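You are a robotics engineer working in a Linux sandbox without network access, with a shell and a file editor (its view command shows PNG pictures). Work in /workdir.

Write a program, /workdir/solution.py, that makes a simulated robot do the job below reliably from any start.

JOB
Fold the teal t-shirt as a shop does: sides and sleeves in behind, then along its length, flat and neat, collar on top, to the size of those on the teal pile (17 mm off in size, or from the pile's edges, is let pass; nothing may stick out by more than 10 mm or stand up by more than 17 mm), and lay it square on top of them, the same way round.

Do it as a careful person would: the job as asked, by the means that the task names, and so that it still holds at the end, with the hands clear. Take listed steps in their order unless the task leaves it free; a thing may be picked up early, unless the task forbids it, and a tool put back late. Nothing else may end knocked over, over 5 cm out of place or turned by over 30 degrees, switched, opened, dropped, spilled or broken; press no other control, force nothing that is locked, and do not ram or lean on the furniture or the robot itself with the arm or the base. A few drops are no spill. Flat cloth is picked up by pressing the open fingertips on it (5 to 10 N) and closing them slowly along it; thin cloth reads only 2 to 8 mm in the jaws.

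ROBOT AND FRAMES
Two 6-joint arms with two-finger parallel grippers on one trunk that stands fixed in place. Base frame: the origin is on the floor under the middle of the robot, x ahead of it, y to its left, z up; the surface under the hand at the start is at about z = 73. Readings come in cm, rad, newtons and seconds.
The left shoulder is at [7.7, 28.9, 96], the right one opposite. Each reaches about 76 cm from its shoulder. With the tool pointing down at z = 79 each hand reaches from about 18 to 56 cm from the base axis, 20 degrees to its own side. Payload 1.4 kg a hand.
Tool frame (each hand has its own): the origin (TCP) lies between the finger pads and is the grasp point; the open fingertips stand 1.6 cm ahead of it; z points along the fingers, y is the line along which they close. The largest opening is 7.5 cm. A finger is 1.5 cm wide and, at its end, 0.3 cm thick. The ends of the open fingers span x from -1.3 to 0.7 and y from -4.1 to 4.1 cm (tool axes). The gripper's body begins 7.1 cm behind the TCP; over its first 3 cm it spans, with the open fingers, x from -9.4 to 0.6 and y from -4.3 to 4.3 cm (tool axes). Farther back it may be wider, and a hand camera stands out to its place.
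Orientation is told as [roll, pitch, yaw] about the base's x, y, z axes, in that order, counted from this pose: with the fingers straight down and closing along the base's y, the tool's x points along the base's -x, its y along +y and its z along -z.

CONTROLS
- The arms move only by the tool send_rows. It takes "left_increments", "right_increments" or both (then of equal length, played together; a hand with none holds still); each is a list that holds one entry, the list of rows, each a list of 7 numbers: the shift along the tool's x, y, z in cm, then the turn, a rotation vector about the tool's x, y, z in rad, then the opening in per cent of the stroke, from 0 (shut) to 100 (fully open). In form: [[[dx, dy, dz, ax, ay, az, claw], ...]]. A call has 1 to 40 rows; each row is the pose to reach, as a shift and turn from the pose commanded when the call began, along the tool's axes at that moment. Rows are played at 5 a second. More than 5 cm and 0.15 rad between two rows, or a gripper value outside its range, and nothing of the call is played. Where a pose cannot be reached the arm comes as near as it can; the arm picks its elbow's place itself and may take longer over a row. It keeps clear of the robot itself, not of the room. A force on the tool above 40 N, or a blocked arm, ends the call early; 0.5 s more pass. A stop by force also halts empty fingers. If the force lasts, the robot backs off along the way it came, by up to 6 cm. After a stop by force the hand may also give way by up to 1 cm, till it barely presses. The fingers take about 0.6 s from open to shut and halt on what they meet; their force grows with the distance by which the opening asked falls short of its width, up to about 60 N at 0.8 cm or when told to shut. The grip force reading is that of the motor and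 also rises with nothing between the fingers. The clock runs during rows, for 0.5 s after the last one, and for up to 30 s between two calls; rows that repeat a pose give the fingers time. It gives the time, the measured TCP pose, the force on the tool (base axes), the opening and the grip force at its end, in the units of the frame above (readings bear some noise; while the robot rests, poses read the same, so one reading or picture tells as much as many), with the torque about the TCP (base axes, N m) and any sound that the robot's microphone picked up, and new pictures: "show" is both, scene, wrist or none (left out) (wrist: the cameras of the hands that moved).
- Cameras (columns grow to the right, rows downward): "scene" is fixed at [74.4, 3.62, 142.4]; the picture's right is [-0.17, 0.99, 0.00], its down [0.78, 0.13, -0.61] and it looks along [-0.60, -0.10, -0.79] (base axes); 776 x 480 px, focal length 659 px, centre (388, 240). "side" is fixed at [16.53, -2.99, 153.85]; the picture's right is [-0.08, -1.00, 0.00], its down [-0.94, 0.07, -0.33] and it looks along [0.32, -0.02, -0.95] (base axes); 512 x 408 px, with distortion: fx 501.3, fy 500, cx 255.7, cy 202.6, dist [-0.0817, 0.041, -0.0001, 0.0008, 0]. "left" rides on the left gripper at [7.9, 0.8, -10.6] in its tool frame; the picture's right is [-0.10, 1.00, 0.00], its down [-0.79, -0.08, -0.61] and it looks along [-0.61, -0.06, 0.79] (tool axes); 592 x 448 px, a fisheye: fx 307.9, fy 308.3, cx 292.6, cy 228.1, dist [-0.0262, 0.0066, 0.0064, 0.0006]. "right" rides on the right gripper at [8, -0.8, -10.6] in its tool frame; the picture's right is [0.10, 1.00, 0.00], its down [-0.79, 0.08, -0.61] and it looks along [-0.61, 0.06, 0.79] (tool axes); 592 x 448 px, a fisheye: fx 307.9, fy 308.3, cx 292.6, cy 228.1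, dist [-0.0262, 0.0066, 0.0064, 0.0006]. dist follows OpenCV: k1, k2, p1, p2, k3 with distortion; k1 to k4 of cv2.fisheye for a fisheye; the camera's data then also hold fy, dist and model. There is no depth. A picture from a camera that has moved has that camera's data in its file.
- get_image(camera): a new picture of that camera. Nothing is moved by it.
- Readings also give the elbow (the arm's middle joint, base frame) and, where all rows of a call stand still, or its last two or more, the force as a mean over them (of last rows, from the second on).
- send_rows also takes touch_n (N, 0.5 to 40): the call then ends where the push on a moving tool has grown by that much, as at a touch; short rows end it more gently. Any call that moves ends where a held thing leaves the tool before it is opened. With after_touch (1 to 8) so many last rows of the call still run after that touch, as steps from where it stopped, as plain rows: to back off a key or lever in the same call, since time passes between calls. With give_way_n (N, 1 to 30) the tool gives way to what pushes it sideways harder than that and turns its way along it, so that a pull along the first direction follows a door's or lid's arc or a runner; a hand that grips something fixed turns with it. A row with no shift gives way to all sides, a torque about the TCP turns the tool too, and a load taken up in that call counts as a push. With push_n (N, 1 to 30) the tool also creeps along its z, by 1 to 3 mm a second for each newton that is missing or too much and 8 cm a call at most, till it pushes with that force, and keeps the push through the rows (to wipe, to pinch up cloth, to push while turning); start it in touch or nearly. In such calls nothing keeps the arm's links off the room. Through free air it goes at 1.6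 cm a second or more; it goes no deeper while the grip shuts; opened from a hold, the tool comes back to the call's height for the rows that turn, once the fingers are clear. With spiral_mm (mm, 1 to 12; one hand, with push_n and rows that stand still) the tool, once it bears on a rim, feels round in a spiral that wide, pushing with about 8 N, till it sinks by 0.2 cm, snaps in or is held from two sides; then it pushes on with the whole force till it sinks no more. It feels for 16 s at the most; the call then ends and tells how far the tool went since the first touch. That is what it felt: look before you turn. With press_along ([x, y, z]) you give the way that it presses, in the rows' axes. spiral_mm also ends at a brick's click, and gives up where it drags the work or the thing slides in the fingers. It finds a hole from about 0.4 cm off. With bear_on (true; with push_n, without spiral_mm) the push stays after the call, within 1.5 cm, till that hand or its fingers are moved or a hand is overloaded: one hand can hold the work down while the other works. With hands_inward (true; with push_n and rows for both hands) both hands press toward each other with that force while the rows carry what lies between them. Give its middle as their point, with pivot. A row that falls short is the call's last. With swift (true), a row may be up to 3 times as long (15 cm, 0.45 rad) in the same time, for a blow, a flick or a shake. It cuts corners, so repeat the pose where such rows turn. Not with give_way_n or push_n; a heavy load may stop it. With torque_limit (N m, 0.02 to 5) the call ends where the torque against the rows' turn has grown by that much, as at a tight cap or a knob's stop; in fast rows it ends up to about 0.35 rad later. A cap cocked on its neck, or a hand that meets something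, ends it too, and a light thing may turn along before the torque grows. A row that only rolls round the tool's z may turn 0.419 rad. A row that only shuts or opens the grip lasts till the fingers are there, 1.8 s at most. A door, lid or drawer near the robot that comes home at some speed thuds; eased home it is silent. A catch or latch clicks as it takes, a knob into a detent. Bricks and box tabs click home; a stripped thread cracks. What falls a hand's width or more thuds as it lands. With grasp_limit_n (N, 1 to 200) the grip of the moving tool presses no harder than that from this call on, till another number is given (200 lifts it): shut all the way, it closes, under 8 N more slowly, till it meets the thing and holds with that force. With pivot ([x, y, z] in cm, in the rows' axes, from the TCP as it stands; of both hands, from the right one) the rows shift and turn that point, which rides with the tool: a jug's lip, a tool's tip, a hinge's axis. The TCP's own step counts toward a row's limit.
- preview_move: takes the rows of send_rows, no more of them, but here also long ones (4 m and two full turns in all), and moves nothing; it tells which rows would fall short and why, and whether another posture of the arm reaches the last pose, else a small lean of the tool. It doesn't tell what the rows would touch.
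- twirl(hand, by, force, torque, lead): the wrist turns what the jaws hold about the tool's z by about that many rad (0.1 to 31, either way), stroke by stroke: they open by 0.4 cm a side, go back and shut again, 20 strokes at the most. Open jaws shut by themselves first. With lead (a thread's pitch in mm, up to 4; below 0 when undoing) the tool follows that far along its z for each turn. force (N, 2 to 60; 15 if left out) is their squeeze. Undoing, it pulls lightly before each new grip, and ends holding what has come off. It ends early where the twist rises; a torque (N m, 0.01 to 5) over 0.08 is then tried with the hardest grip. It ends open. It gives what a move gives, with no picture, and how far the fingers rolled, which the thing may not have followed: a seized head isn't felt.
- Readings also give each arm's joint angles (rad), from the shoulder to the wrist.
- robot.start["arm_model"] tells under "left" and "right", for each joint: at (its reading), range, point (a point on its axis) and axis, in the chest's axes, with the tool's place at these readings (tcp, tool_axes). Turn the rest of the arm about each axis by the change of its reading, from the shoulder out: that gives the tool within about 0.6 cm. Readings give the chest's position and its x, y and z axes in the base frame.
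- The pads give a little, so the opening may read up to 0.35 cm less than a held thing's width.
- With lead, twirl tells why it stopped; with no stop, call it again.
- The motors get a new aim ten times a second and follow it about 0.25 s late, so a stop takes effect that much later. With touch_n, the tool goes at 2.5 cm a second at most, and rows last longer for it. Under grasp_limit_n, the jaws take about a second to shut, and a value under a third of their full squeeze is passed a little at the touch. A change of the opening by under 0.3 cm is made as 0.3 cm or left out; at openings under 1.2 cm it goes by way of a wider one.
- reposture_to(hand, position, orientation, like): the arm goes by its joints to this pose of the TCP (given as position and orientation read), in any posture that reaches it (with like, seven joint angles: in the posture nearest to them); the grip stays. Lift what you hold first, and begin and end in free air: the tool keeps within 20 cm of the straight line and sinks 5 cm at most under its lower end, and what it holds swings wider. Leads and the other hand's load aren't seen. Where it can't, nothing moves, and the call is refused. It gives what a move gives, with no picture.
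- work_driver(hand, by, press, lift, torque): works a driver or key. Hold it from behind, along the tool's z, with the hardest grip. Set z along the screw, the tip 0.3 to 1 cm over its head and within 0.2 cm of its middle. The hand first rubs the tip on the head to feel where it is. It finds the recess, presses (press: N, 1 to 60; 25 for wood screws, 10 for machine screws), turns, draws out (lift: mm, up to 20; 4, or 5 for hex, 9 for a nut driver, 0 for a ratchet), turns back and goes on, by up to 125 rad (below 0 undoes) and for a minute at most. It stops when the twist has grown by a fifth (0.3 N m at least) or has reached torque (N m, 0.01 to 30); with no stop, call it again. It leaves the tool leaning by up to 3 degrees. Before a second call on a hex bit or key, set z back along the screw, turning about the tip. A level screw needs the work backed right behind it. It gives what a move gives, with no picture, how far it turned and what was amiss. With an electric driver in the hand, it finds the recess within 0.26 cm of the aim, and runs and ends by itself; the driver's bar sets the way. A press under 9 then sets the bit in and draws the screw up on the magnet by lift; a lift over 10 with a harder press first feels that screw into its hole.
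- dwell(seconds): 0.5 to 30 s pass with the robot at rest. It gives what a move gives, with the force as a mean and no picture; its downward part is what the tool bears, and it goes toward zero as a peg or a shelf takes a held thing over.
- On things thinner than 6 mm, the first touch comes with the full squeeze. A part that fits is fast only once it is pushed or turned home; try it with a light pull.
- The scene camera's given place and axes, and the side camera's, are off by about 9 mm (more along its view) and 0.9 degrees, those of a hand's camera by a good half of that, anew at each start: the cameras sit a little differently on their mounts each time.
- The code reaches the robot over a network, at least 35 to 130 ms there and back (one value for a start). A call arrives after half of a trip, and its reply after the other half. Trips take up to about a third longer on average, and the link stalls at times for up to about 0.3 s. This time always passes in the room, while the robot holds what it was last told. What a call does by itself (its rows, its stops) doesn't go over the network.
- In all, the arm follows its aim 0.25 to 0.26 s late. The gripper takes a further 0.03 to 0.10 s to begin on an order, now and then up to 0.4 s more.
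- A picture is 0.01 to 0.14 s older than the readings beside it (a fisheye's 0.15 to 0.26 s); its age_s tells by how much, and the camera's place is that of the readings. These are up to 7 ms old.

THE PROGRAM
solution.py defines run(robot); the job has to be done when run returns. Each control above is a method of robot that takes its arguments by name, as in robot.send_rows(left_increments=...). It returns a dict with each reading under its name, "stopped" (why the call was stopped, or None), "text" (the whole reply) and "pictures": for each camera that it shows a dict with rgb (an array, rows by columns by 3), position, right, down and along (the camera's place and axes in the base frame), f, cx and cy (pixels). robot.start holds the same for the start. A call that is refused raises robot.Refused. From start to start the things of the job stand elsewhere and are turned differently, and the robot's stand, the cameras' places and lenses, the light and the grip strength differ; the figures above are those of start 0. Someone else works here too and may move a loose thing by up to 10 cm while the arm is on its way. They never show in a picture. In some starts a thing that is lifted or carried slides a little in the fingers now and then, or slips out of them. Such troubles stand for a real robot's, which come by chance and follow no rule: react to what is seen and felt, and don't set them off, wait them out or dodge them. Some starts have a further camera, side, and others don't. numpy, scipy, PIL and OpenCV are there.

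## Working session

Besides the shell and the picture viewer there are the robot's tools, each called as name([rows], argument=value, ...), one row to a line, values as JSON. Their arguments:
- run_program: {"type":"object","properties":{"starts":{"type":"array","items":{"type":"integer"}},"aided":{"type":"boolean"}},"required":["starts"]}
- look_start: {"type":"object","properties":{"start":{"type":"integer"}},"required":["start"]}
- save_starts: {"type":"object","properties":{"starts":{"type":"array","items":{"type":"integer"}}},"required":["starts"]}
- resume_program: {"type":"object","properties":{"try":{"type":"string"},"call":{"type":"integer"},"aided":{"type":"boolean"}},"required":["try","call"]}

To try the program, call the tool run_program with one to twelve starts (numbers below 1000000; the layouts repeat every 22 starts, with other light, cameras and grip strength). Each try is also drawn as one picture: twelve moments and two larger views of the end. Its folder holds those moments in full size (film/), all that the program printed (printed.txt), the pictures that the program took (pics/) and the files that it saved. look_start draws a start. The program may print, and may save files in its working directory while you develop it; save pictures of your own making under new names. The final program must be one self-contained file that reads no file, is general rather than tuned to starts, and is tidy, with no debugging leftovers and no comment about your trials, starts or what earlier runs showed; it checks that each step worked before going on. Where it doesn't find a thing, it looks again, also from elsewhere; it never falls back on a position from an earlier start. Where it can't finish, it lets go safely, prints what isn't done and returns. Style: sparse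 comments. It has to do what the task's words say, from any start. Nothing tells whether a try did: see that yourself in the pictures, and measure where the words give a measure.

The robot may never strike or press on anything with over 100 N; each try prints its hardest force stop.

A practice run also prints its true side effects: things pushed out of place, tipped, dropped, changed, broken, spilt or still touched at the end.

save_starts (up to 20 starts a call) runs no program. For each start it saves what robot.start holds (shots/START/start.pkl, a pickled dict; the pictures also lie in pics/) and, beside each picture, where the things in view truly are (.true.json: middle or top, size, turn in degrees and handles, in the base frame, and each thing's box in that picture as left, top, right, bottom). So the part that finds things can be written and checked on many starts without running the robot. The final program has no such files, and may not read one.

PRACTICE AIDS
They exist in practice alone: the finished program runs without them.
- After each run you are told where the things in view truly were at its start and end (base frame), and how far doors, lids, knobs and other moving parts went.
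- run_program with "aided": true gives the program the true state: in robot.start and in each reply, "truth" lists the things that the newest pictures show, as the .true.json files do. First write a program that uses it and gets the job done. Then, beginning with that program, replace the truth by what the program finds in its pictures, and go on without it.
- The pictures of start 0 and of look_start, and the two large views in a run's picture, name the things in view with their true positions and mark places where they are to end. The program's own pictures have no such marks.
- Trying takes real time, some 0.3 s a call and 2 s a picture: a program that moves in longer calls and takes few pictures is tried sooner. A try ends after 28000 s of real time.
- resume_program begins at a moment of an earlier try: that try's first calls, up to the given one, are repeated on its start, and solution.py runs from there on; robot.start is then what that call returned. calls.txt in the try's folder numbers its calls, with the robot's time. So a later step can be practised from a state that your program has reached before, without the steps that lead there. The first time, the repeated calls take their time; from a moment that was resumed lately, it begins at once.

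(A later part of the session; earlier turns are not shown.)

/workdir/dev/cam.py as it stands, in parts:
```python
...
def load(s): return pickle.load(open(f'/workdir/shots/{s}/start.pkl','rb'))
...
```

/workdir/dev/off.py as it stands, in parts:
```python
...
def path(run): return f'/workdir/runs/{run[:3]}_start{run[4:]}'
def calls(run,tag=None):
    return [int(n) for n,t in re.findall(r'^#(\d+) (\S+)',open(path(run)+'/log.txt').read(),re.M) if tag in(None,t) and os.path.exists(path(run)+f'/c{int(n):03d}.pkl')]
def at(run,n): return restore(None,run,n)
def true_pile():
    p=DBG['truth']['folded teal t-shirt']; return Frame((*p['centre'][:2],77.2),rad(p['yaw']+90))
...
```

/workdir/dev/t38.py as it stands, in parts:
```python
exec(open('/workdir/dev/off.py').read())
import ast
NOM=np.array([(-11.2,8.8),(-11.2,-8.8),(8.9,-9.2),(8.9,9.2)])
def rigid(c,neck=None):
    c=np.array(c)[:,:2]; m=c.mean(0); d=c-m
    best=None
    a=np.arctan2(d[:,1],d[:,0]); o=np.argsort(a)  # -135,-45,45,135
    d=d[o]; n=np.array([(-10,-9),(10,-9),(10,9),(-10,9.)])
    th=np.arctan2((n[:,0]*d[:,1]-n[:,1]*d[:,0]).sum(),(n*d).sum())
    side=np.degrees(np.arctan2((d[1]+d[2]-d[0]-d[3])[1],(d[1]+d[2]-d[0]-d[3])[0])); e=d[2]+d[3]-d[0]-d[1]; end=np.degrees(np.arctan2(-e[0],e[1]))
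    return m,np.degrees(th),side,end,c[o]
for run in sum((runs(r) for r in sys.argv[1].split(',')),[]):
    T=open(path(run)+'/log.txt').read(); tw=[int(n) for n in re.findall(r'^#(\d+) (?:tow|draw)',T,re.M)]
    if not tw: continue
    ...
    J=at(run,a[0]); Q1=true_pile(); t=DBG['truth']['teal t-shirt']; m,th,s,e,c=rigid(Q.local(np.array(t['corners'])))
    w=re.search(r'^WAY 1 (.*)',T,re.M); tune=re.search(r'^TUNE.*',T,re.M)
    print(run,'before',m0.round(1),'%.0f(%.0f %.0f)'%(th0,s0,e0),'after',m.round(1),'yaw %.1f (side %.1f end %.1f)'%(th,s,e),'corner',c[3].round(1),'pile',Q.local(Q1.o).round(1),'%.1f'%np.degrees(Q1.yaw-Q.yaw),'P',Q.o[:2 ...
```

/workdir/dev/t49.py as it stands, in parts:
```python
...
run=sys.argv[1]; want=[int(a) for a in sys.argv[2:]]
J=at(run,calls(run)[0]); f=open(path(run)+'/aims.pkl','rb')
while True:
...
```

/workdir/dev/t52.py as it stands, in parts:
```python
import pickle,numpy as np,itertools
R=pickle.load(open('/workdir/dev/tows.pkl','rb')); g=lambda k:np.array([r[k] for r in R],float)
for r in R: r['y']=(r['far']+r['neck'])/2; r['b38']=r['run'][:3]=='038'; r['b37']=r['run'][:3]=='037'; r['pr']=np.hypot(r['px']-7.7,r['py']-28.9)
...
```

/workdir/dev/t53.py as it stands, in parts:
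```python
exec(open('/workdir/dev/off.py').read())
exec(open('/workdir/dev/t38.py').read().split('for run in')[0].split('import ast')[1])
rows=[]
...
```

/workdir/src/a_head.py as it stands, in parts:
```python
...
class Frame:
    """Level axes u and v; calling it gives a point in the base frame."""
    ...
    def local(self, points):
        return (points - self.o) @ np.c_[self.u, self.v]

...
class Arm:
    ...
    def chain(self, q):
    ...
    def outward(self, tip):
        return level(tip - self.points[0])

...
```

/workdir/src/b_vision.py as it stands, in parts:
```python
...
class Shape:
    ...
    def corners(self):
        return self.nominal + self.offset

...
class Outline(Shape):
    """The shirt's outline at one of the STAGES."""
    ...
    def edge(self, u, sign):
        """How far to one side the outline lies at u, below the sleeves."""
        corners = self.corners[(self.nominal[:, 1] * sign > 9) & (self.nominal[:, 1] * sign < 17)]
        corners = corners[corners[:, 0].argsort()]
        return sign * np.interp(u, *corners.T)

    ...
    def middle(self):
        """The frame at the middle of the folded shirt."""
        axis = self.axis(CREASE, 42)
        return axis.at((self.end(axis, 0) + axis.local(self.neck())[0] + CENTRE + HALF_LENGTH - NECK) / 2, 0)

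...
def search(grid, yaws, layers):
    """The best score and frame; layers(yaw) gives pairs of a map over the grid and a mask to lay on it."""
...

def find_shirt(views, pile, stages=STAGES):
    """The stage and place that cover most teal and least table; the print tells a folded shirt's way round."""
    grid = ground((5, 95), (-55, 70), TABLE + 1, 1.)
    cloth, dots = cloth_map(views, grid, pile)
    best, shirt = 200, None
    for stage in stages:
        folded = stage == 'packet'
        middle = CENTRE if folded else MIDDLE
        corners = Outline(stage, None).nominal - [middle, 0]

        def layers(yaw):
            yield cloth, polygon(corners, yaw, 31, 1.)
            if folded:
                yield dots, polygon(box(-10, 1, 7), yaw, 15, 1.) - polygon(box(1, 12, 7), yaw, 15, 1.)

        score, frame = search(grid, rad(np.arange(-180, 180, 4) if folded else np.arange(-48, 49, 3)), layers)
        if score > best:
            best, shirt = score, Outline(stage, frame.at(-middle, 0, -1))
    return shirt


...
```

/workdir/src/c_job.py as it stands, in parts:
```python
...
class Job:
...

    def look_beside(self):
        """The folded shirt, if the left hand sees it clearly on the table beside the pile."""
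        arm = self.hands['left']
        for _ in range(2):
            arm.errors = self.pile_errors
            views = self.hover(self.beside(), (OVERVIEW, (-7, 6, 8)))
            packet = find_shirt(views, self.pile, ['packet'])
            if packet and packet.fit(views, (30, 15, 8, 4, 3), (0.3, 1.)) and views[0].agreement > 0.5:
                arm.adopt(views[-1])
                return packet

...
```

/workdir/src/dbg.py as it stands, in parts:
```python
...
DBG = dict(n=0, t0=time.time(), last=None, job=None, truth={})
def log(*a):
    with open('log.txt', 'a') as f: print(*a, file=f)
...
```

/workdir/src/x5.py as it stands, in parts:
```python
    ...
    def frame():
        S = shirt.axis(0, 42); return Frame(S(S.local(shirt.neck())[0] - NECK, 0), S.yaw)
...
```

View /workdir/dev/m.png

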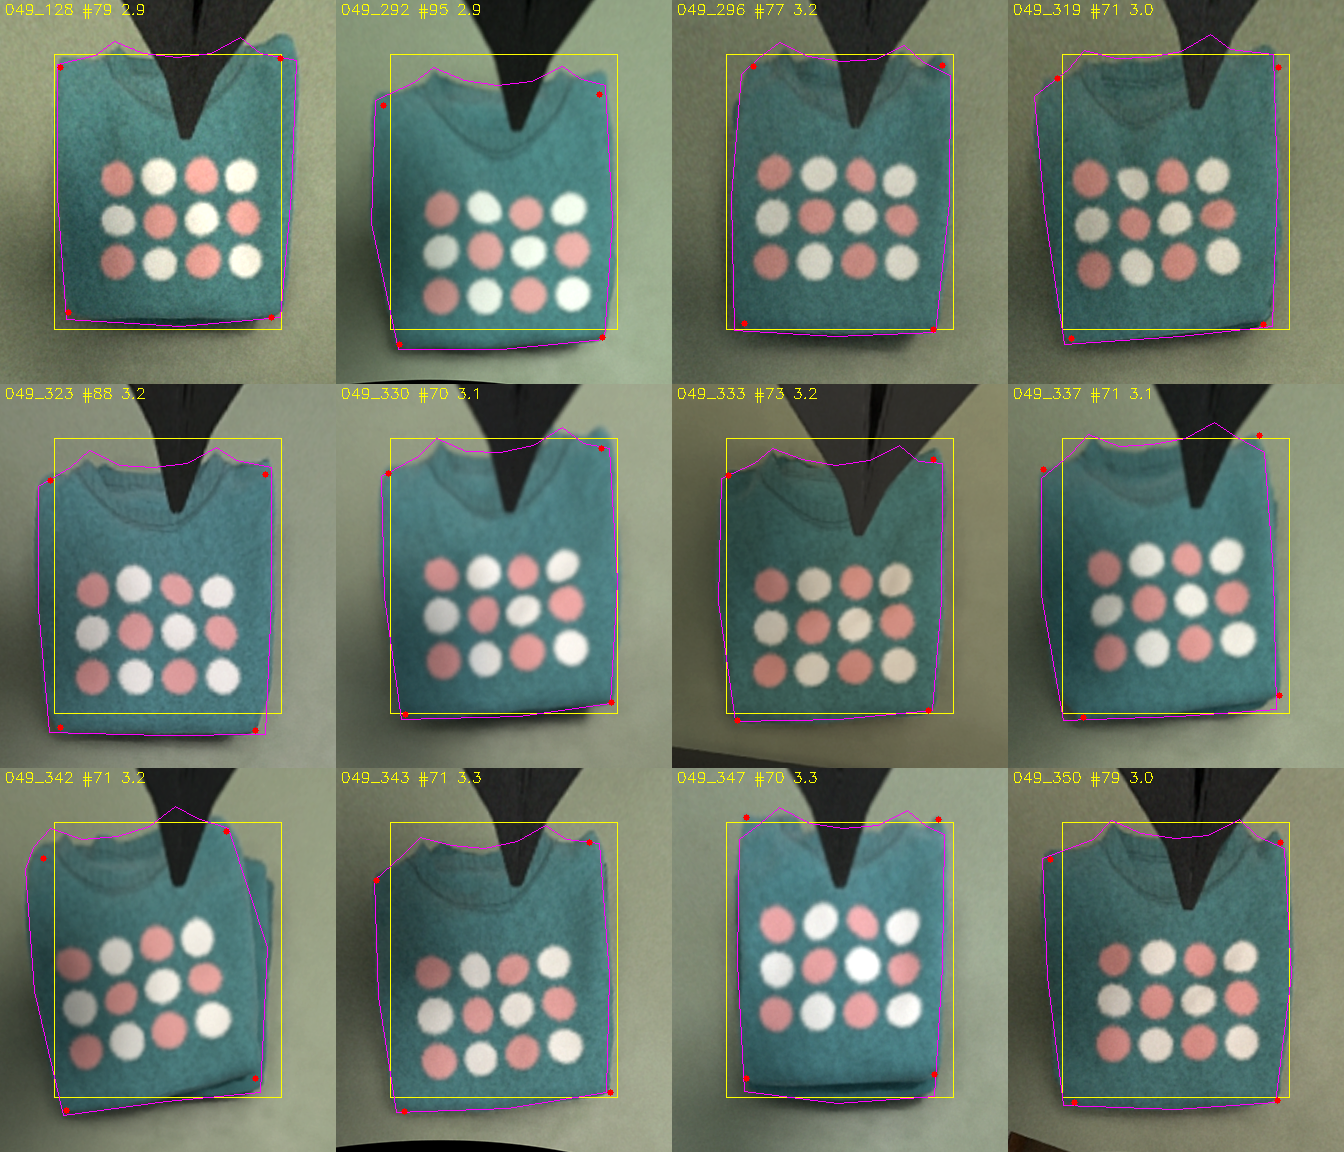

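```bash
cd /workdir; cat dev/off.py; sed -n '/^GRIP/,/^REL/p' runs/049_start347/log.txt | cut -c1-200; sed -n '/^GRIP/,/^REL/p' runs/049_start342/log.txt | cut -c1-200
```

```text
import sys,os,pickle,re,glob; sys.path[:0]=['/workdir','/workdir/dev']
os.makedirs('/tmp/t10',exist_ok=True); os.chdir('/tmp/t10')
from solution import *
import solution as SOL
SOL.log=lambda *a: None
def runs(prefix):
    return [prefix[:3]+'_'+d.split('start')[1] for d in sorted(glob.glob(f'/workdir/runs/{prefix[:3]}_start{prefix[4:] or "*"}'),key=lambda d:int(d.split('start')[1]))]
def path(run): return f'/workdir/runs/{run[:3]}_start{run[4:]}'
def calls(run,tag=None):
    return [int(n) for n,t in re.findall(r'^#(\d+) (\S+)',open(path(run)+'/log.txt').read(),re.M) if tag in(None,t) and os.path.exists(path(run)+f'/c{int(n):03d}.pkl')]
def at(run,n): return restore(None,run,n)
def true_pile():
    p=DBG['truth']['folded teal t-shirt']; return Frame((*p['centre'][:2],77.2),rad(p['yaw']+90))
def ortho(view,F,ur,vr,z=0,k=12):
    U,V=np.meshgrid(np.arange(ur[1],ur[0],-1/k),np.arange(vr[1],vr[0],-1/k),indexing='ij'); q=view.project(F(U,V,z)).astype(np.float32)
    im=cv2.remap(view.picture['rgb'],q[...,0],q[...,1],cv2.INTER_CUBIC)[...,::-1]
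    return np.clip(im*(170/np.percentile(view.picture['rgb'],90)),0,255).astype(np.uint8).copy(), (lambda u,v:(int((vr[1]-v)*k),int((ur[1]-u)*k)))
def sheet(ims,cols,name='m.png'):
    ims=list(ims)+[ims[0]*0]*(-len(ims)%cols); cv2.imwrite('/workdir/dev/'+name,np.vstack([np.hstack(ims[i:i+cols]) for i in range(0,len(ims),cols)]))
def heights(views,F,ur,vr,zs,k=6,win=4.):
    U,V=np.meshgrid(np.arange(ur[1],ur[0],-1/k),np.arange(vr[1],vr[0],-1/k),indexing='ij'); G=lambda a,s:cv2.GaussianBlur(a,(0,0),s)
    gs=[np.log(v.picture['rgb'].astype(np.float32).sum(2)+10) for v in views]; sc=[]
    for z in zs:
        o=[]
        for v,g in zip(views,gs):
            q=v.project(F(U,V,z)).astype(np.float32); a=cv2.remap(G(g,0.7),q[...,0],q[...,1],cv2.INTER_LINEAR); a=a-G(a,2.5); o.append(a/np.sqrt(G(a*a,2.5)+2e-5))
        sc.append(sum(G(o[i]*o[j],win) for i in range(len(o)) for j in range(i))/(len(o)*(len(o)-1)/2))
    sc=np.array(sc); from scipy.ndimage import gaussian_filter1d,median_filter
    sc=gaussian_filter1d(sc,1,axis=0); return median_filter(np.array(zs)[sc.argmax(0)],5),sc.max(0)
def colour(Z,C,lo=0,hi=6):
    im=cv2.applyColorMap(np.clip((Z-lo)/(hi-lo)*255,0,255).astype(np.uint8),cv2.COLORMAP_TURBO); im[C<0.2]//=4; return im
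GRIP [ 11.1  -27.48] -27.3 w [16.6, 16.6, 17.1]
WAY 1 [[5.7, -18.5], [8.5, -10.0], [7.0, 0.5], [1.5, 5.6], [-6.3, 6.7], [-9.9, 7.0]]
#53 scoop t=146.2 real=1390  
    l [38.78 38.59 77.25] err [-1.34 -0.34 -0.5 ] [-0.5  3.   0.2] F [1.1, -0.3, 2.1] w 5.0 g 0.1
#54 scoop t=148.8 real=1412  
    l [39.66 38.87 73.61] err [-0.45 -0.05 -0.25] [-0.3  0.5  0.7] F [1.1, 0.1, 10.0] w 4.98 g 0.1
#55 scoop t=150.6 real=1438  
    l [39.63 37.73 73.57] err [-0.42  0.17 -0.29] [0.4 1.1 0.7] F [-5.0, -2.6, 8.5] w 2.6 g 0.1
#56 scoop t=152.4 real=1466  
    l [39.64 36.79 73.62] err [-0.37 -0.14 -0.11] [-0.5  1.   0.6] F [1.0, 3.3, 10.1] w 0.84 g 9.2
#57 scoop t=153.3 real=1481  
    l [40.04 36.73 75.39] err [ 0.04 -0.19  0.06] [-0.4 -0.2  0.4] F [-0.9, 0.3, -4.9] w 0.8 g 6.7
#58 draw t=157.1 real=1534  
    l [47.61 53.32 86.77] err [-0.24 -0.07  0.07] [ 0.3  0.4 -0.1] F [-10.8, -9.9, -1.9] w 0.8 g 5.6
#59 draw t=160.9 real=1592  
    l [35.14 64.43 78.93] err [ 0.6  -1.03  0.03] [-2.3 -1.1 -1. ] F [6.4, 5.8, -1.9] w 0.78 g 4.9
#60 draw t=163.9 real=1626  
    l [34.87 69.29 84.65] err [ 0.06  0.12 -0.25] [ 0.2  0.1 -0. ] F [0.6, -0.9, -4.7] w 4.01 g 0.1
#61 hover t=166.7 real=1630  
    l [33.64 58.28 97.38] err [ 0.04 -0.35  0.29] [-0.1 -0.4 -0.4] F [0.9, 0.7, -4.2] w 0.0 g 42.4
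    T [[49.4, 54.3, 78.2], [48.3, 52.9, 78.3], [48.3, 59.3, 78.7], [40.0, 59.6, 78.1]] [52.6, 51.1, 76.2] top 80.5
  FIT look_on_pile packet [11.04 67.4  77.2 ] -21.4 cpu 0.01
      view [ 0.  0. -0.] [0. 0. 0.] agree 0.92
      du [-1.7 -0.8  0.  -0.3  0.   0.1  0.   0.  -0.1 -0.1  0.1  0.4 -0.  -1. ]
      dv [ 0.  -1.5 -0.8 -0.8  0.   0.   0.  -0.  -0.   0.  -0.   0.9  1.   1.1]
      neck err [-1.13  0.49] corners [[40.5, 1.8], [40.0, 0.1], [37.6, 6.0], [29.8, 3.3]]
PLACED tow [ 0.57 -0.13] -0.0 edges [ 0.12 -0.65  1.4  -0.92]
REL centre [0.3, 0.1, 1.3] corners [[-9.7, 7.7, 1.3], [-9.5, -8.1, 0.6], [11.8, -8.1, 0.1], [11.9, 7.8, 0.7]] neck [11.9, -0.1, -1.0] hem [[7.8, 1.7, 1.0], [7.3, 0.0, 1.1]] top 3.3
GRIP [  5.88 -27.08] -34.4 w [17.2, 17.5, 17.4]
WAY 1 [[1.4, -17.1], [8.5, -10.0], [7.0, 0.6], [1.5, 5.7], [-6.7, 6.8], [-10.3, 7.1]]
#54 scoop t=148.4 real=1355  
    l [56.12 33.14 77.54] err [-0.64 -0.27 -0.13] [-0.5  1.3 -0.1] F [1.2, -1.0, 2.3] w 5.02 g 0.0
#55 scoop t=151.0 real=1382  
    l [56.75 33.31 73.67] err [-0.01 -0.1  -0.1 ] [-0.4 -0.4  0.3] F [-0.5, -0.8, 8.6] w 5.02 g 0.2
#56 scoop t=152.8 real=1414  
    l [57.25 32.34 73.69] err [-0.2   0.11 -0.08] [0.2 0.4 0.4] F [8.5, -0.2, 4.3] w 2.77 g 0.7
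#57 scoop t=154.6 real=1450  
    l [57.7  31.49 73.78] err [-0.07 -0.19  0.14] [-0.2 -0.1  0.2] F [-8.0, 0.2, 8.0] w 0.8 g 13.1
#58 scoop t=155.5 real=1473  
    l [57.8  31.41 75.14] err [ 0.02 -0.27 -0.1 ] [-0.5 -0.2  0.3] F [-0.2, 0.4, -4.3] w 0.61 g 42.2
#59 draw t=159.6 real=1564  
    l [57.18 49.14 86.02] err [-0.4  -0.3  -0.67] [-0.3  1.  -0.3] F [12.4, 5.4, 0.4] w 0.61 g 41.6
#60 draw t=163.5 real=1641  
    l [39.32 50.18 79.19] err [ 0.74 -0.04  0.29] [-0.4 -1.8 -0.6] F [7.3, 4.0, -1.4] w 0.72 g 11.8
#61 draw t=166.5 real=1685  
    l [36.34 53.42 85.19] err [-0.04  0.21  0.29] [ 0.8 -0.4 -0.2] F [0.8, -0.7, -4.3] w 3.99 g 0.1
#62 hover t=169.1 real=1690  
    l [43.05 43.94 97.35] err [-0.23 -0.23  0.26] [ 0.4  0.3 -0.4] F [-10.5, -3.0, -5.5] w 0.0 g 37.2
    T [[55.4, 52.5, 78.5], [55.3, 51.7, 78.0], [49.3, 53.0, 78.6], [46.5, 47.0, 77.6]] [58.6, 53.7, 77.3] top 80.6
  FIT look_on_pile packet [21.52 32.24 77.2 ] 29.9 cpu 0.01
      view [ 0. -0. -0.] [0. 0. 0.] agree 0.89
      du [-0.9 -0.6  0.  -0.6  0.1  0.  -0.1  0.   0.  -0.   0.  -0.1  0.  -1.8]
      dv [ 0.  -0.7 -0.3 -1.5  0.   0.   0.  -0.  -0.  -0.  -0.   0.3 -1.1  1.7]
      neck err [0.56 0.16] corners [[39.5, 0.7], [39.0, 0.1], [34.4, 4.2], [29.0, 0.4]]
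PLACED tow [0.02 1.5 ] 7.2 edges [ 1.48 -0.76  1.17  1.87]
REL centre [-1.6, 1.7, 1.3] corners [[8.5, 10.4, 0.8], [-12.5, 8.5, 1.6], [-9.9, -7.3, 2.3], [10.7, -4.8, 0.4]] neck [9.8, 3.6, 0.1] hem [[6.4, 3.6, 1.3], [6.1, 2.9, 0.8]] top 3.4
```

```bash
cd /workdir; cat > dev/t67.py <<'EOF'
exec(open('/workdir/dev/off.py').read())
import ast
src=open('/workdir/dev/t38.py').read(); exec(src[src.index('def rigid'):src.index('for run in')])
rows=[]
for run in sum((runs(r) for r in sys.argv[1].split(',')),[]):
    T=open(path(run)+'/log.txt').read(); tw=[int(n) for n in re.findall(r'^#(\d+) (?:tow|draw)',T,re.M)]
    if not tw: continue
    hs=calls(run,'hover'); b=[n for n in hs if n<tw[0]][-1]; a=[n for n in hs if n>tw[0]]
    if not a: continue
    J=at(run,b); Q=true_pile(); P=J.pile; arm=J.hands['left']; t=DBG['truth']['teal t-shirt']; m0,th0,s0,e0,c0=rigid(Q.local(np.array(t['corners']))); com0=Q.local(np.array(t['centre']))
    L0=np.linalg.norm(Q.local(np.array(t['neck']))-(c0[0]+c0[3])/2)
    way=np.array(ast.literal_eval(re.search(r'^WAY 1 (.*)',T,re.M).group(1)))
    blk=T[T.index('WAY 1'):]; blk=blk[:blk.index(' hover')]
    L=re.findall(r'^#\d+ (\w+).*\n +l \[(.*?)\] err \[(.*?)\] \[(.*?)\].* w (\S+) g',blk,re.M); F=lambda s:np.array(s.split(),float)
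    sc=[l for l in L if l[0]=='scoop']; dr=[l for l in L if l[0]!='scoop']
    tip=F(dr[-2][1]); err=F(dr[-2][2]); eR=F(dr[-2][3]); gap=float(sc[-1][4]); gap2=float(dr[-2][4])
    aims=[]; f=open(path(run)+'/aims.pkl','rb')
    try:
        while 1: aims.append(pickle.load(f))
    except EOFError: pass
    A={n:q for n,h,q,r in aims if h=='left'}; n_end=max(n for n in tw if n<a[0]); R=arm.chain(A[n_end])[1]; lean=np.degrees(np.arccos(-R[2,2]))*np.sign(R[:2,2]@arm.outward(tip)[:2])
    J=at(run,a[0]); t=DBG['truth']['teal t-shirt']; m,th,s,e,c=rigid(Q.local(np.array(t['corners']))); com=Q.local(np.array(t['centre'])); neck=Q.local(np.array(t['neck']))
    o=arm.outward(P.o); bear=np.degrees(np.arctan2(o@P.v,o@P.u))
    pe=P.local(Q.o)
    rows.append((run,bear,lean,gap,gap2,*way[-1],*P.local(tip),*pe,np.degrees((Q.yaw-P.yaw+np.pi)%(2*np.pi)-np.pi),*c[3],*com,*neck,th,(th0+45)%90-45,*com0,L0))
print('run      bear  lean  gap  gap2 | plan u,v | tip u,v | pile err u v yaw | corner | com | neck | yaw yaw0 com0 L0')
for r in rows: print(r[0].ljust(8),' '.join('%5.1f'%x if i not in(2,3) else '%.2f'%x for i,x in enumerate(r[1:])))
pickle.dump(rows,open('/workdir/dev/tows.pkl','wb'))
EOF
python3 dev/t67.py 037,038,039,041,049
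```

```text
run      bear  lean  gap  gap2 | plan u,v | tip u,v | pile err u v yaw | corner | com | neck | yaw yaw0 com0 L0
037_286   28.2   5.4 0.57 0.55  -9.3   7.5  -8.9   6.7   0.0  -0.1  -0.3  -9.5   8.2  -1.1  -1.5  10.3  -2.3  -4.2 -31.6   9.4 -26.2  21.2
037_289   -3.9  -2.6 0.77 4.03  -9.9   7.7 -10.4   8.4   0.4   0.1  -0.1 -11.6   9.0  -1.9   0.4  10.1   1.5   1.9 -37.9  10.2 -25.3  21.7
037_290   23.7  21.9 0.53 0.50  -9.3   7.8  -8.9   7.1  -0.1  -0.1   0.1  -9.4   8.2  -1.3  -1.9  10.1  -2.5  -5.1 -32.4   8.8 -27.3  20.5
037_292    1.9  10.7 0.59 0.77  -8.1   6.4  -7.9   6.0  -0.5   0.3  -1.1  -9.9   8.4  -2.3  -1.1   8.7  -2.4  -6.4 -35.1   6.5 -27.5  20.8
037_293   -4.5  13.9 0.63 0.63  -8.9   7.8  -8.5   7.3   0.2   0.1  -0.0 -12.1   8.3  -2.5  -0.3   9.1  -1.3  -0.8 -31.1   5.6 -25.7  21.3
037_295   24.9  -9.0 0.44 0.46 -10.4   7.3 -10.2   6.9   0.2   0.7  -0.1 -11.7   8.5  -2.5  -0.3  10.1  -1.1  -1.7 -31.5   7.0 -27.5  22.5
037_296   39.4  28.5 0.68 0.68  -9.7   7.6  -9.1   6.9  -0.2  -0.4   0.4 -10.1   9.0  -1.1  -1.1  10.6  -2.0  -4.1 -32.2   9.1 -25.7  21.5
037_297    4.3  29.8 0.68 0.66 -10.0   7.3  -9.2   7.0  -0.4  -0.6  -0.6 -11.1   9.4  -2.4   0.1   9.7   0.3  -2.0 -31.4   3.1 -26.2  22.1
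037_298    1.0  24.8 0.74 0.74  -9.3   8.1  -8.7   7.7  -0.2  -0.3  -0.7 -12.3   9.0  -2.8   0.0   9.3   0.3  -2.0 -35.5   3.8 -25.3  22.0
037_301    5.9  15.9 0.66 0.66  -9.7   7.9  -9.3   7.4  -0.3   0.6  -0.5 -11.2  10.0  -2.2   0.2   9.7  -0.1  -2.3 -33.7   5.6 -27.6  21.4
037_302   10.1  -7.0 0.57 0.55  -9.6   7.8  -9.6   7.4   0.2   0.6  -0.3 -11.4   8.5  -2.7  -0.2   9.4  -1.1  -1.7 -30.6   9.8 -27.2  21.6
037_306    2.0  -4.3 0.69 0.66 -10.2   7.8 -10.2   7.5   0.2  -0.2  -0.5 -11.9   8.8  -1.9   0.0   9.9   0.5   3.0 -31.1   7.8 -26.1  21.5
038_2     20.1  -1.9 0.85 0.85  -9.1   7.3  -8.4   6.5   0.2   0.1  -1.4 -11.4   8.0  -1.1  -0.2  11.3   0.1   1.2 -29.3   9.2 -27.3  22.2
038_128   55.5  19.7 0.94 0.90  -8.9   7.2  -8.0   5.9   0.8  -1.0  -0.2  -9.5   7.2   0.6  -0.5  11.6   0.6   3.6 -29.7   9.2 -24.0  21.0
038_129    2.9  -6.4 0.65 0.62  -8.4   7.7  -8.3   7.4   0.4   0.3   0.1 -10.4   8.8  -0.9   0.1   9.8   0.0   4.7 -30.5   8.3 -27.3  19.9
038_272   -7.5  -4.2 0.53 0.50 -10.3   8.0 -10.7   8.0   0.2   0.1  -0.7 -12.5   9.0  -2.8  -0.1  10.3   0.7   1.3 -27.5   6.9 -25.8  23.1
038_286   28.1  11.3 0.75 0.75  -9.5   7.4  -9.0   6.6   0.1  -0.1  -0.4 -11.1   8.2  -1.6  -1.3  10.1  -2.3  -2.4 -29.0   9.6 -25.9  21.0
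038_289   -3.9  -8.5 0.63 0.59  -9.5   7.2  -9.2   7.0   0.3   0.1  -0.1 -11.5   8.9  -2.2   0.2   9.5   0.3  -1.8 -33.6   9.8 -24.8  21.6
038_290   23.6  24.6 0.67 0.65  -9.0   7.6  -9.1   7.1  -0.1   0.0  -0.0 -10.8   8.7  -0.9  -0.5  10.9  -0.6  -0.7 -27.8   8.5 -26.4  21.7
038_292    1.9  13.5 0.74 0.69  -8.3   7.0  -7.9   6.5  -0.4   0.4  -1.0 -10.1   8.6  -1.0  -0.5  10.5  -0.3   0.0 -33.7   5.4 -29.1  20.7
038_295   24.8  -8.8 0.63 0.63  -8.4   7.7  -8.2   7.3   0.2   0.7  -0.2  -9.8   9.5  -0.8   0.3  11.1  -0.7   0.1 -38.5   8.1 -27.7  20.8
038_296   39.4  31.7 0.72 0.65  -8.9   8.0  -8.0   7.3  -0.1  -0.5   0.3  -9.1   8.5   0.3  -1.0  11.3  -1.9  -1.9 -32.3   9.4 -26.0  21.1
038_297    4.3  29.9 0.64 0.62  -8.7   8.1  -8.0   7.8  -0.4  -0.6  -0.6 -10.1   9.2  -1.3  -0.5  10.1   0.5  -1.9 -37.3   3.5 -27.4  21.3
038_306    2.0  -4.1 0.69 0.69  -9.2   7.9  -8.9   7.4   0.1  -0.3  -0.6 -11.1   8.5  -1.1  -0.1  10.8   1.0   1.6 -29.5   7.7 -26.0  21.5
039_72     1.9  13.8 0.78 0.74  -8.3   7.6  -7.7   7.0  -0.5   0.5  -0.8 -10.0   9.6  -0.9   0.2  11.1  -0.6  -2.4 -32.9   4.7 -29.4  21.3
039_77     4.1  30.3 0.70 0.58  -8.9   7.6  -8.5   7.5  -0.4  -0.6  -0.8 -10.7   9.1  -1.7  -0.2   9.7  -0.6  -6.4 -34.4   4.0 -26.3  20.7
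039_124   20.2  14.7 0.72 0.68  -9.7   7.8  -9.0   7.2  -0.0  -0.3  -0.7 -11.3   8.7  -1.2   0.2  11.4  -0.8   1.5 -28.6   9.4 -24.3  22.3
039_128   55.5  22.8 0.94 0.70  -8.2   7.9  -6.6   6.7   0.8  -1.0  -0.2  -8.5   9.7   0.2  -0.1  10.6  -1.3  -7.5 -31.6   9.5 -24.3  20.2
039_129    2.9  -6.2 0.62 0.62  -8.8   7.7  -8.6   7.5   0.4   0.4   0.1 -10.3   8.9  -1.2   0.4   9.8   1.2   1.4 -29.6   8.1 -26.9  20.5
039_272   -7.5  -3.4 0.74 0.71  -9.4   7.9  -9.3   7.3   0.1   0.2  -0.7 -11.2   8.5  -2.1   0.4  10.7   1.0  -0.4 -30.3   8.5 -24.7  22.5
039_283    2.8  -7.0 0.46 0.42  -9.0   8.2  -9.3   8.3   0.3   0.3  -0.1 -11.1   9.3  -1.9  -0.3  10.7  -1.2   1.0 -34.5   5.5 -28.6  12.0
039_286   28.4   8.3 0.75 0.72  -8.7   8.0  -8.2   7.2   0.1  -0.2  -0.2  -9.9   8.8  -0.3  -0.1  11.2  -1.2  -1.0 -31.1  10.3 -26.3  21.4
039_290   23.4  24.7 0.72 0.72  -8.7   7.5  -7.9   6.7  -0.1  -0.0  -0.2 -10.8   7.9  -0.3   0.2  11.1   0.7   3.8 -30.2   8.2 -26.8  21.1
039_292    1.9  13.0 0.66 0.66  -8.1   7.6  -7.9   7.1  -0.7   0.4  -1.0 -10.1   8.9  -0.9   0.2  10.6  -0.2  -0.1 -19.8   7.0 -26.4  20.8
039_295   24.8  -8.9 0.40 0.38  -8.2   8.5  -8.7   8.4   0.2   0.7  -0.2 -10.8   8.8  -1.1   0.2  10.4  -0.0  -1.6 -29.3   7.9 -27.9  21.3
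039_296   39.4  31.7 0.78 0.68  -8.3   8.3  -7.0   7.3  -0.2  -0.5   0.4  -8.5   8.0   0.9  -1.2  11.7  -1.7  -2.6 -30.4   9.4 -26.0  21.1
041_72     2.5  13.2 0.59 0.78  -8.5   7.7  -8.6   7.4  -0.8   0.3  -0.5 -10.7   9.4  -1.5   0.6  10.3   0.3   0.9 -29.1   7.0 -27.2  20.4
041_128   55.9  19.8 0.82 0.82  -9.2   7.3  -7.8   6.2   0.8  -1.0   0.2  -9.5   7.8   0.1  -0.8  11.0  -0.2  -4.6 -29.9  10.0 -23.7  21.4
041_129    2.8  -6.2 0.73 0.73  -9.1   7.7  -8.7   7.3   0.4   0.3  -0.1 -11.0   8.7  -1.1   0.3  10.4   0.6   2.0 -38.0   7.7 -26.9  20.6
041_283    2.8  -7.0 0.70 0.68  -9.6   7.2  -9.5   6.8   0.3   0.3  -0.1 -11.1   8.5  -1.0   1.0  10.9   1.4   4.2 -35.9   9.1 -25.2  21.8
041_290   23.7  24.8 0.67 0.65  -8.8   7.5  -8.5   7.1  -0.1  -0.1   0.1 -10.0   8.2  -0.5  -0.6  10.5  -0.6  -2.3 -39.0   7.8 -27.9  13.2
041_292    1.9  13.1 0.77 0.77  -8.4   7.0  -8.2   6.4  -0.4   0.5  -0.8 -10.4   8.5  -1.2   0.1   9.9  -0.4  -1.6 -42.2   4.8 -28.7  13.1
041_296   39.1  28.7 0.70 0.68  -9.0   7.1  -8.5   6.5  -0.2  -0.5   0.1  -9.3   7.9   0.3  -0.6  11.2  -1.5  -2.1 -32.7   9.6 -26.6  21.1
041_313   48.9  27.5 0.80 0.76  -9.6   7.7  -9.2   6.7   0.1   0.1  -0.1 -10.2   8.7  -0.6  -0.3  11.0   0.5   1.3 -32.4   8.3 -25.8  21.6
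041_319    4.3  30.0 0.57 0.66  -9.4   7.4  -9.0   7.0  -0.4  -0.7  -0.7 -11.0   9.3  -1.8   0.1   9.5  -1.3  -5.3 -33.9   3.9 -26.7  21.1
041_323    5.5  18.5 0.62 0.60  -8.9   8.2  -9.0   8.0  -0.3   0.6  -1.0 -11.1   8.8  -1.8  -0.2  10.3  -2.1  -1.2 -28.2   5.8 -28.1  21.1
041_327    2.7  -6.9 0.69 0.67  -8.9   7.6  -8.7   7.2   0.4   0.4  -0.1 -10.4   8.9  -1.0   0.4  11.1  -0.6   1.8 -31.6   8.0 -25.6  21.2
041_329   44.0  21.4 0.86 0.86  -9.3   7.2  -8.5   6.0   0.1  -0.3  -0.6  -9.8   7.6  -0.3  -0.9  11.4  -1.5  -2.4 -27.8   9.8 -25.2  21.6
049_128   55.5  22.6 0.86 0.78  -9.4   7.6  -8.0   6.4   0.7  -1.1  -0.3  -9.9   8.0   1.1   0.5  11.9   1.4   7.3 -27.6   9.5 -23.9  21.6
049_292    2.0  16.7 0.66 0.62  -9.6   7.1  -9.4   6.9  -0.6   0.4  -1.0 -12.0   8.5  -1.0   2.1  10.6   3.8  11.6 -29.0   6.8 -26.9  21.3
049_296   39.4  31.5 0.70 0.70 -10.2   7.2 -10.0   6.6  -0.2  -0.5   0.4 -10.9   8.0  -1.2  -0.2  11.0  -0.1  -1.3 -40.0   8.3 -25.0  14.1
049_319    4.2  33.0 0.66 0.63 -10.5   7.0  -9.9   6.9  -0.4  -0.7  -0.8 -12.6   8.7  -1.6   1.6  10.6   2.5   3.5 -37.3   3.3 -26.4  14.1
049_323    5.5  18.6 0.72 0.68  -9.9   7.1 -10.1   6.7  -0.3   0.6  -1.0 -11.9   8.5  -0.9   2.0  10.7   4.0   9.3 -30.5   6.4 -27.5  21.6
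049_330   28.0  10.9 0.82 0.70 -10.0   7.5  -9.5   6.6   0.1  -0.2  -0.6 -11.5   8.3  -1.3   0.3  10.2   0.5   4.1 -33.7  10.1 -25.4  21.4
049_333   -4.0  -8.9 0.71 0.75  -9.9   7.1  -9.8   6.7   0.3   0.1  -0.2 -11.8   8.5  -2.0   1.0   9.3   1.0   2.2 -31.0  10.4 -24.4  20.8
049_337   -4.7  19.9 0.76 0.76  -9.0   7.5  -8.7   7.0   0.1   0.1  -0.1 -11.9   7.8  -1.0   1.1  10.8   1.6   7.3 -31.5   4.3 -25.9  20.7
049_342    0.9  27.8 0.61 0.72 -10.3   7.1  -9.8   7.0  -0.2  -0.3  -0.8 -12.8   8.3  -1.7   1.9   9.7   4.2   9.0 -34.2   4.0 -25.3  20.7
049_343   -9.7  11.1 0.72 0.72  -9.8   7.7  -9.3   7.3  -0.1  -0.5  -1.0 -12.5   8.3  -2.3   0.5   8.8   1.9   7.0 -33.0   8.3 -24.9  20.9
049_347   57.0  30.4 0.80 0.78  -9.9   7.0  -8.7   6.0   0.4  -0.1  -0.3  -9.7   7.7   0.3   0.1  11.9  -0.1   0.1 -29.5   9.5 -26.4  22.3
049_350    2.3  -2.1 0.78 0.78  -9.6   7.7  -9.5   7.1   0.1  -0.3  -0.3 -11.4   8.5  -0.9   0.8  11.3   1.6   8.3 -28.5   8.7 -25.6  21.8
```

```bash
cd /workdir; cat > dev/t68.py <<'EOF'
import pickle,numpy as np,itertools
np.set_printoptions(precision=3,suppress=True,linewidth=200)
rows=pickle.load(open('/workdir/dev/tows.pkl','rb'))
names='bear lean gap gap2 pu pv tu tv eu ev eyaw cu cv mu mv nu nv yaw yaw0 m0u m0v L0'.split()
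D={n:np.array([r[i+1] for r in rows]) for i,n in enumerate(names)}; B=np.array([r[0][:3] for r in rows]); ok=(B!='037')
def reg(y,xs,ok=ok):
    bs=sorted(set(B[ok])); X=np.c_[np.array([B==b for b in bs]).T*1.,*[D[x]-D[x][ok].mean() for x in xs]][ok]; y=y[ok]
    c,*_=np.linalg.lstsq(X,y,rcond=None); r=y-X@c; H=np.einsum('ij,ji->i',X,np.linalg.pinv(X)); loo=np.sqrt(np.mean((r/(1-H))**2))
    return loo,c[:len(bs)],c[len(bs):],r
D['slip']=D['gap2']-D['gap']
for tn,y,cand in (('com u',D['mu']-0.118*D['yaw'],'bear lean gap pu eu m0u m0v yaw0'),('com u raw',D['mu'],'bear lean gap pu eu m0u m0v yaw0'),('neck u',D['nu'],'bear lean gap pu eu m0u m0v yaw0'),('corner v',D['cv'],'bear lean gap pv ev m0u m0v yaw0'),('com v',D['mv'],'bear lean gap pv ev m0u m0v yaw0'),('neck v',D['nv'],'bear lean gap pv ev m0u m0v yaw0 slip'),('yaw',D['yaw'],'bear lean gap pv pu m0u m0v yaw0 slip eyaw')):
    res=[]
    for k in range(0,4):
        best=sorted(((reg(y,xs)[0],xs) for xs in itertools.combinations(cand.split(),k)))[:2]
        for l,xs in best: print(tn,'%.2f'%l,xs,reg(y,xs)[1],reg(y,xs)[2])
    print()
EOF
python3 dev/t68.py
```

```text
com u 0.99 () [-1.105 -0.736 -0.79  -1.708] []
com u 0.52 ('bear',) [-1.076 -0.729 -0.903 -1.631] [0.039]
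com u 0.82 ('gap',) [-1.075 -0.632 -0.796 -1.836] [5.255]
com u 0.41 ('bear', 'pu') [-1.164 -1.026 -0.96  -1.188] [0.038 0.645]
com u 0.50 ('bear', 'lean') [-1.026 -0.711 -0.912 -1.69 ] [0.035 0.011]
com u 0.39 ('bear', 'lean', 'pu') [-1.116 -1.006 -0.969 -1.248] [0.035 0.01  0.639]
com u 0.41 ('bear', 'gap', 'pu') [-1.157 -0.994 -0.95  -1.238] [0.035 1.102 0.621]

com u raw 0.90 () [-1.067 -0.877 -0.881 -1.036] []
com u raw 0.55 ('bear',) [-1.043 -0.871 -0.975 -0.972] [0.033]
com u raw 0.74 ('gap',) [-1.04  -0.783 -0.886 -1.152] [4.766]
com u raw 0.43 ('bear', 'pu') [-1.136 -1.186 -1.037 -0.503] [0.032 0.682]
com u raw 0.53 ('bear', 'gap') [-1.036 -0.838 -0.963 -1.024] [0.028 1.76 ]
com u raw 0.43 ('bear', 'gap', 'pu') [-1.127 -1.146 -1.024 -0.565] [0.028 1.357 0.652]
com u raw 0.44 ('bear', 'pu', 'yaw0') [-1.14  -1.209 -1.014 -0.498] [0.032 0.683 0.014]

neck u 0.74 () [10.603 10.754 10.622 10.586] []
neck u 0.59 ('bear',) [10.619 10.758 10.559 10.629] [0.022]
neck u 0.68 ('gap',) [10.62  10.814 10.619 10.512] [3.047]
neck u 0.58 ('bear', 'yaw0') [10.611 10.713 10.604 10.637] [0.021 0.027]
neck u 0.59 ('bear', 'gap') [10.622 10.777 10.567 10.599] [0.019 1.013]
neck u 0.58 ('bear', 'm0v', 'yaw0') [10.589 10.678 10.593 10.705] [ 0.023 -0.096  0.036]
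neck u 0.59 ('bear', 'gap', 'yaw0') [10.614 10.733 10.609 10.608] [0.018 0.955 0.026]

corner v 0.54 () [8.591 8.847 8.538 8.249] []
corner v 0.49 ('bear',) [8.582 8.845 8.573 8.226] [-0.012]
corner v 0.50 ('m0u',) [8.621 8.848 8.533 8.224] [-0.106]
corner v 0.47 ('lean', 'm0u') [8.563 8.825 8.556 8.281] [-0.013 -0.127]
corner v 0.48 ('bear', 'pv') [8.57  8.719 8.608 8.328] [-0.012  0.391]
corner v 0.46 ('lean', 'pv', 'm0u') [8.558 8.712 8.588 8.369] [-0.012  0.358 -0.125]
corner v 0.48 ('bear', 'pv', 'm0u') [8.59  8.715 8.597 8.324] [-0.008  0.405 -0.061]

com v 0.60 () [-0.335 -0.018 -0.078  0.965] []
com v 0.48 ('bear',) [-0.348 -0.021 -0.029  0.932] [-0.017]
com v 0.53 ('ev',) [-0.34  -0.054 -0.118  1.047] [0.582]
com v 0.47 ('lean', 'm0u') [-0.406 -0.057 -0.043  1.04 ] [-0.023 -0.134]
com v 0.47 ('bear', 'lean') [-0.383 -0.034 -0.022  0.974] [-0.014 -0.008]
com v 0.45 ('lean', 'pv', 'm0u') [-0.399  0.076 -0.079  0.937] [-0.024 -0.418 -0.136]
com v 0.46 ('ev', 'm0u', 'm0v') [-0.24  -0.012 -0.101  0.888] [ 0.912 -0.16   0.261]

neck v 1.20 () [-0.21  -0.399 -0.449  1.854] []
neck v 1.10 ('bear',) [-0.228 -0.403 -0.379  1.806] [-0.024]
neck v 1.17 ('m0u',) [-0.165 -0.398 -0.456  1.816] [-0.157]
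neck v 1.11 ('bear', 'm0v') [-0.203 -0.374 -0.346  1.72 ] [-0.028  0.125]
neck v 1.11 ('bear', 'pv') [-0.209 -0.202 -0.436  1.642] [-0.025 -0.624]
neck v 1.08 ('ev', 'm0u', 'm0v') [-0.02  -0.353 -0.455  1.625] [ 1.285 -0.304  0.524]
neck v 1.10 ('lean', 'm0u', 'm0v') [-0.23  -0.397 -0.357  1.779] [-0.033 -0.304  0.246]

yaw 3.27 () [ 0.324 -1.196 -0.77   5.692] []
yaw 3.06 ('lean',) [-0.106 -1.352 -0.606  6.114] [-0.089]
yaw 3.16 ('bear',) [ 0.285 -1.205 -0.617  5.588] [-0.053]
yaw 3.01 ('lean', 'yaw0') [-0.143 -1.644 -0.324  6.161] [-0.086  0.184]
yaw 3.05 ('bear', 'yaw0') [ 0.216 -1.593 -0.229  5.655] [-0.059  0.24 ]
yaw 2.99 ('lean', 'm0u', 'yaw0') [-0.111 -1.759 -0.227  6.147] [-0.097 -0.353  0.245]
yaw 3.01 ('bear', 'lean', 'yaw0') [-0.045 -1.651 -0.217  5.964] [-0.039 -0.059  0.215]
```

```bash
cd /workdir; cat > dev/t69.py <<'EOF'
exec(open('/workdir/dev/off.py').read())
out=[]
for run in sum((runs(r) for r in sys.argv[1].split(',')),[]):
    T=open(path(run)+'/log.txt').read()
    F=re.findall(r'FIT (\w+) (\w+) .*\n(?: +view.*\n)+ +du \[(.*?)\]\n +dv \[(.*?)\]',T)
    def last(who,stage):
        x=[f for f in F if f[0]==who and f[1]==stage]
        if not x: return None
        s=Outline(stage,Frame((0,0,0),0.)); s.offset=np.c_[np.array(x[-1][2].split(),float),np.array(x[-1][3].split(),float)]; return s
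    h=last('aim','half'); s=last('find_shirt','strip'); p=last('find_shirt','packet'); b=last('look_beside','packet')
    if not(h and s and p and b): continue
    us=(0,10.5,21,32,42); W=lambda s,us:np.array([s.edge(u,1)+s.edge(u,-1) for u in us])
    bb=lambda s:np.ptp(s.middle().local(s.frame(*s.corners.T))[:,1])
    l=np.array([h.edge(u,1) for u in us]); row=np.r_[l,W(s,us),W(p,(23,32,42)),W(b,(23,32,42)),bb(b)]; out.append(row)
    print(run.ljust(8),'half',l.round(1),'strip',W(s,us).round(1),'packet',W(p,(23,32,42)).round(1),'beside',W(b,(23,32,42)).round(1),'%.1f'%bb(b))
out=np.array(out); print(out.mean(0).round(1)); print(out.std(0).round(2))
EOF
python3 dev/t69.py 039,041,049
```

```text
039_72   half [5.  7.  8.2 8.4 8.3] strip [15.2 16.9 17.4 17.8 18.1] packet [18.4 20.  18.6] beside [17.9 20.  18.1] 20.0
039_77   half [8.2 8.4 8.4 8.8 9.1] strip [17.3 16.  15.9 16.2 15.8] packet [17.5 18.1 17.6] beside [17.9 18.2 18.2] 18.5
039_124  half [8.8 8.2 8.  7.8 7.7] strip [16.9 17.2 17.1 17.4 17.6] packet [18.3 19.6 18.3] beside [18.2 19.4 18.7] 19.4
039_128  half [5.1 7.2 8.  8.8 9. ] strip [13.  16.  16.7 17.  17.7] packet [18.4 19.8 19.3] beside [18.4 19.8 19.2] 19.9
039_129  half [4.2 5.7 8.  8.8 9.1] strip [13.5 15.2 16.2 17.2 18.1] packet [17.7 18.6 19.1] beside [17.9 18.5 18.2] 18.5
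039_272  half [8.  8.1 7.8 8.4 8.8] strip [16.6 16.4 16.5 16.6 17.1] packet [17.6 18.4 18.3] beside [17.4 18.2 18.6] 19.2
039_283  half [9.  6.2 7.4 7.7 7.7] strip [13.9 16.  16.8 17.8 18.4] packet [18.1 19.2 18.2] beside [18.7 19.1 18.3] 19.1
039_286  half [9.4 9.1 8.4 8.  8. ] strip [17.  17.1 16.8 16.5 16. ] packet [18.6 19.4 18.3] beside [18.2 18.8 19.1] 19.2
039_290  half [7.2 8.  8.2 8.6 8.8] strip [15.9 16.9 16.9 17.5 18. ] packet [18.1 19.5 19.1] beside [17.7 19.8 19.2] 19.8
039_292  half [4.  6.2 7.6 8.  7.9] strip [13.3 15.2 16.6 17.3 18. ] packet [17.9 18.9 18.5] beside [17.3 18.3 20. ] 20.0
039_295  half [5.3 7.  7.5 7.4 7. ] strip [14.7 15.9 16.6 17.4 17.2] packet [19.3 20.6 17.7] beside [19.4 20.8 18.3] 20.8
039_296  half [8.2 8.6 8.8 8.8 9.3] strip [16.6 17.2 17.4 17.8 18.4] packet [18.8 20.2 18.6] beside [18.8 20.  19.1] 20.0
041_72   half [6.2 7.6 8.1 8.4 8.4] strip [15.6 16.6 17.  17.6 17.6] packet [18.2 19.6 17.6] beside [18.  18.5 18.7] 18.7
041_128  half [6.  7.2 8.1 8.4 8.9] strip [14.9 15.7 16.  16.5 16.5] packet [17.3 19.  19.6] beside [17.4 18.8 19. ] 19.0
041_129  half [5.9 7.  8.  8.6 8.6] strip [16.2 16.6 16.9 17.5 17.3] packet [18.5 19.3 18.3] beside [18.3 19.2 17.8] 19.2
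041_283  half [6.2 7.4 8.  8.4 8.3] strip [15.6 16.1 16.1 16.  15.8] packet [17.8 18.8 17.2] beside [17.9 18.5 16. ] 18.8
041_290  half [7.  8.  8.5 8.6 8.7] strip [15.  15.9 16.8 17.2 17.5] packet [17.8 18.6 17.7] beside [17.6 18.4 17.9] 18.4
041_292  half [6.2 7.4 8.2 8.1 8.1] strip [14.1 15.7 16.3 16.3 16.5] packet [17.2 19.4 18.5] beside [16.9 19.  16.7] 19.0
041_296  half [8.  8.2 8.2 8.2 8.9] strip [14.9 16.3 16.6 16.8 17.9] packet [17.6 18.7 18.2] beside [17.1 18.4 18.1] 18.6
041_313  half [8.4 8.5 8.4 8.5 8.9] strip [16.  16.1 17.1 17.6 17.8] packet [18.3 20.  18.5] beside [18.2 20.3 18.4] 20.3
041_319  half [8.  8.2 8.4 8.2 8.9] strip [15.1 16.  16.8 16.5 16.8] packet [17.8 18.3 17.8] beside [17.6 18.5 18. ] 18.5
041_323  half [7.4 7.8 7.7 7.6 7.2] strip [16.7 17.3 17.2 17.6 17.7] packet [19.1 19.7 18.3] beside [19.3 19.7 18.3] 19.8
041_327  half [6.7 8.  8.4 8.1 8. ] strip [16.7 17.1 17.1 17.5 17.1] packet [17.7 20.3 18.9] beside [17.7 19.4 19.8] 19.8
041_329  half [7.6 7.7 8.4 8.4 8.4] strip [14.8 15.4 16.  16.4 17. ] packet [17.2 17.6 17.5] beside [17.1 17.6 17.8] 17.9
049_128  half [6.2 7.4 8.1 8.  8.1] strip [14.9 15.6 16.3 16.8 17.2] packet [18.6 19.1 18.9] beside [18.3 19.1 19.3] 19.4
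049_292  half [5.9 7.2 7.7 7.8 7.8] strip [16.3 17.  17.  16.9 17.1] packet [18.2 19.4 18.1] beside [17.8 19.3 18.1] 19.3
049_296  half [8.2 8.5 8.4 8.1 8.5] strip [15.  15.3 15.9 16.  16.2] packet [17.  17.8 16.9] beside [17.4 17.9 16.2] 17.9
049_319  half [8.2 8.4 8.4 8.5 9.1] strip [16.5 16.8 16.8 16.6 16.5] packet [17.8 19.8 17.9] beside [17.6 20.  18.1] 20.0
049_323  half [6.1 7.4 8.  8.4 8.8] strip [14.5 15.6 16.2 16.9 17.4] packet [17.8 18.7 18.2] beside [17.3 19.  18.3] 19.0
049_330  half [8.  8.4 8.1 7.8 8.2] strip [16.2 16.2 16.6 16.3 16.7] packet [17.9 19.  18.1] beside [18.  19.  17.9] 19.0
049_333  half [7.4 7.7 7.8 8.1 8.9] strip [13.8 14.7 15.8 16.4 16.8] packet [17.2 18.3 18.1] beside [17.3 18.3 18. ] 18.5
049_337  half [6.6 7.6 8.2 8.2 8.3] strip [15.4 16.  16.5 16.9 17.3] packet [17.8 19.1 18.6] beside [18.1 19.1 17.8] 19.1
049_342  half [7.6 7.8 8.4 8.6 8.8] strip [15.8 15.2 15.3 15.9 15.9] packet [16.6 17.5 17.8] beside [17.2 17.5 17.4] 17.6
049_343  half [6.7 7.8 8.4 8.6 8.8] strip [15.1 15.6 16.5 17.2 17.6] packet [18.1 18.6 18.3] beside [18.4 19.4 18.5] 19.4
049_347  half [7.  7.4 8.1 8.4 8.9] strip [14.2 15.1 16.1 16.2 16.6] packet [17.4 17.1 17.1] beside [16.5 16.6 17.1] 17.1
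049_350  half [6.1 7.4 8.  8.  8.5] strip [16.7 17.2 17.3 17.3 18.3] packet [18.8 19.6 18.8] beside [18.4 19.6 18.8] 19.6
[ 6.9  7.7  8.1  8.3  8.5 15.4 16.1 16.6 16.9 17.2 17.9 19.  18.2 17.9 18.9 18.2 19.1]
[1.3  0.71 0.29 0.34 0.56 1.12 0.71 0.49 0.57 0.73 0.59 0.81 0.61 0.62 0.85 0.85 0.78]
```

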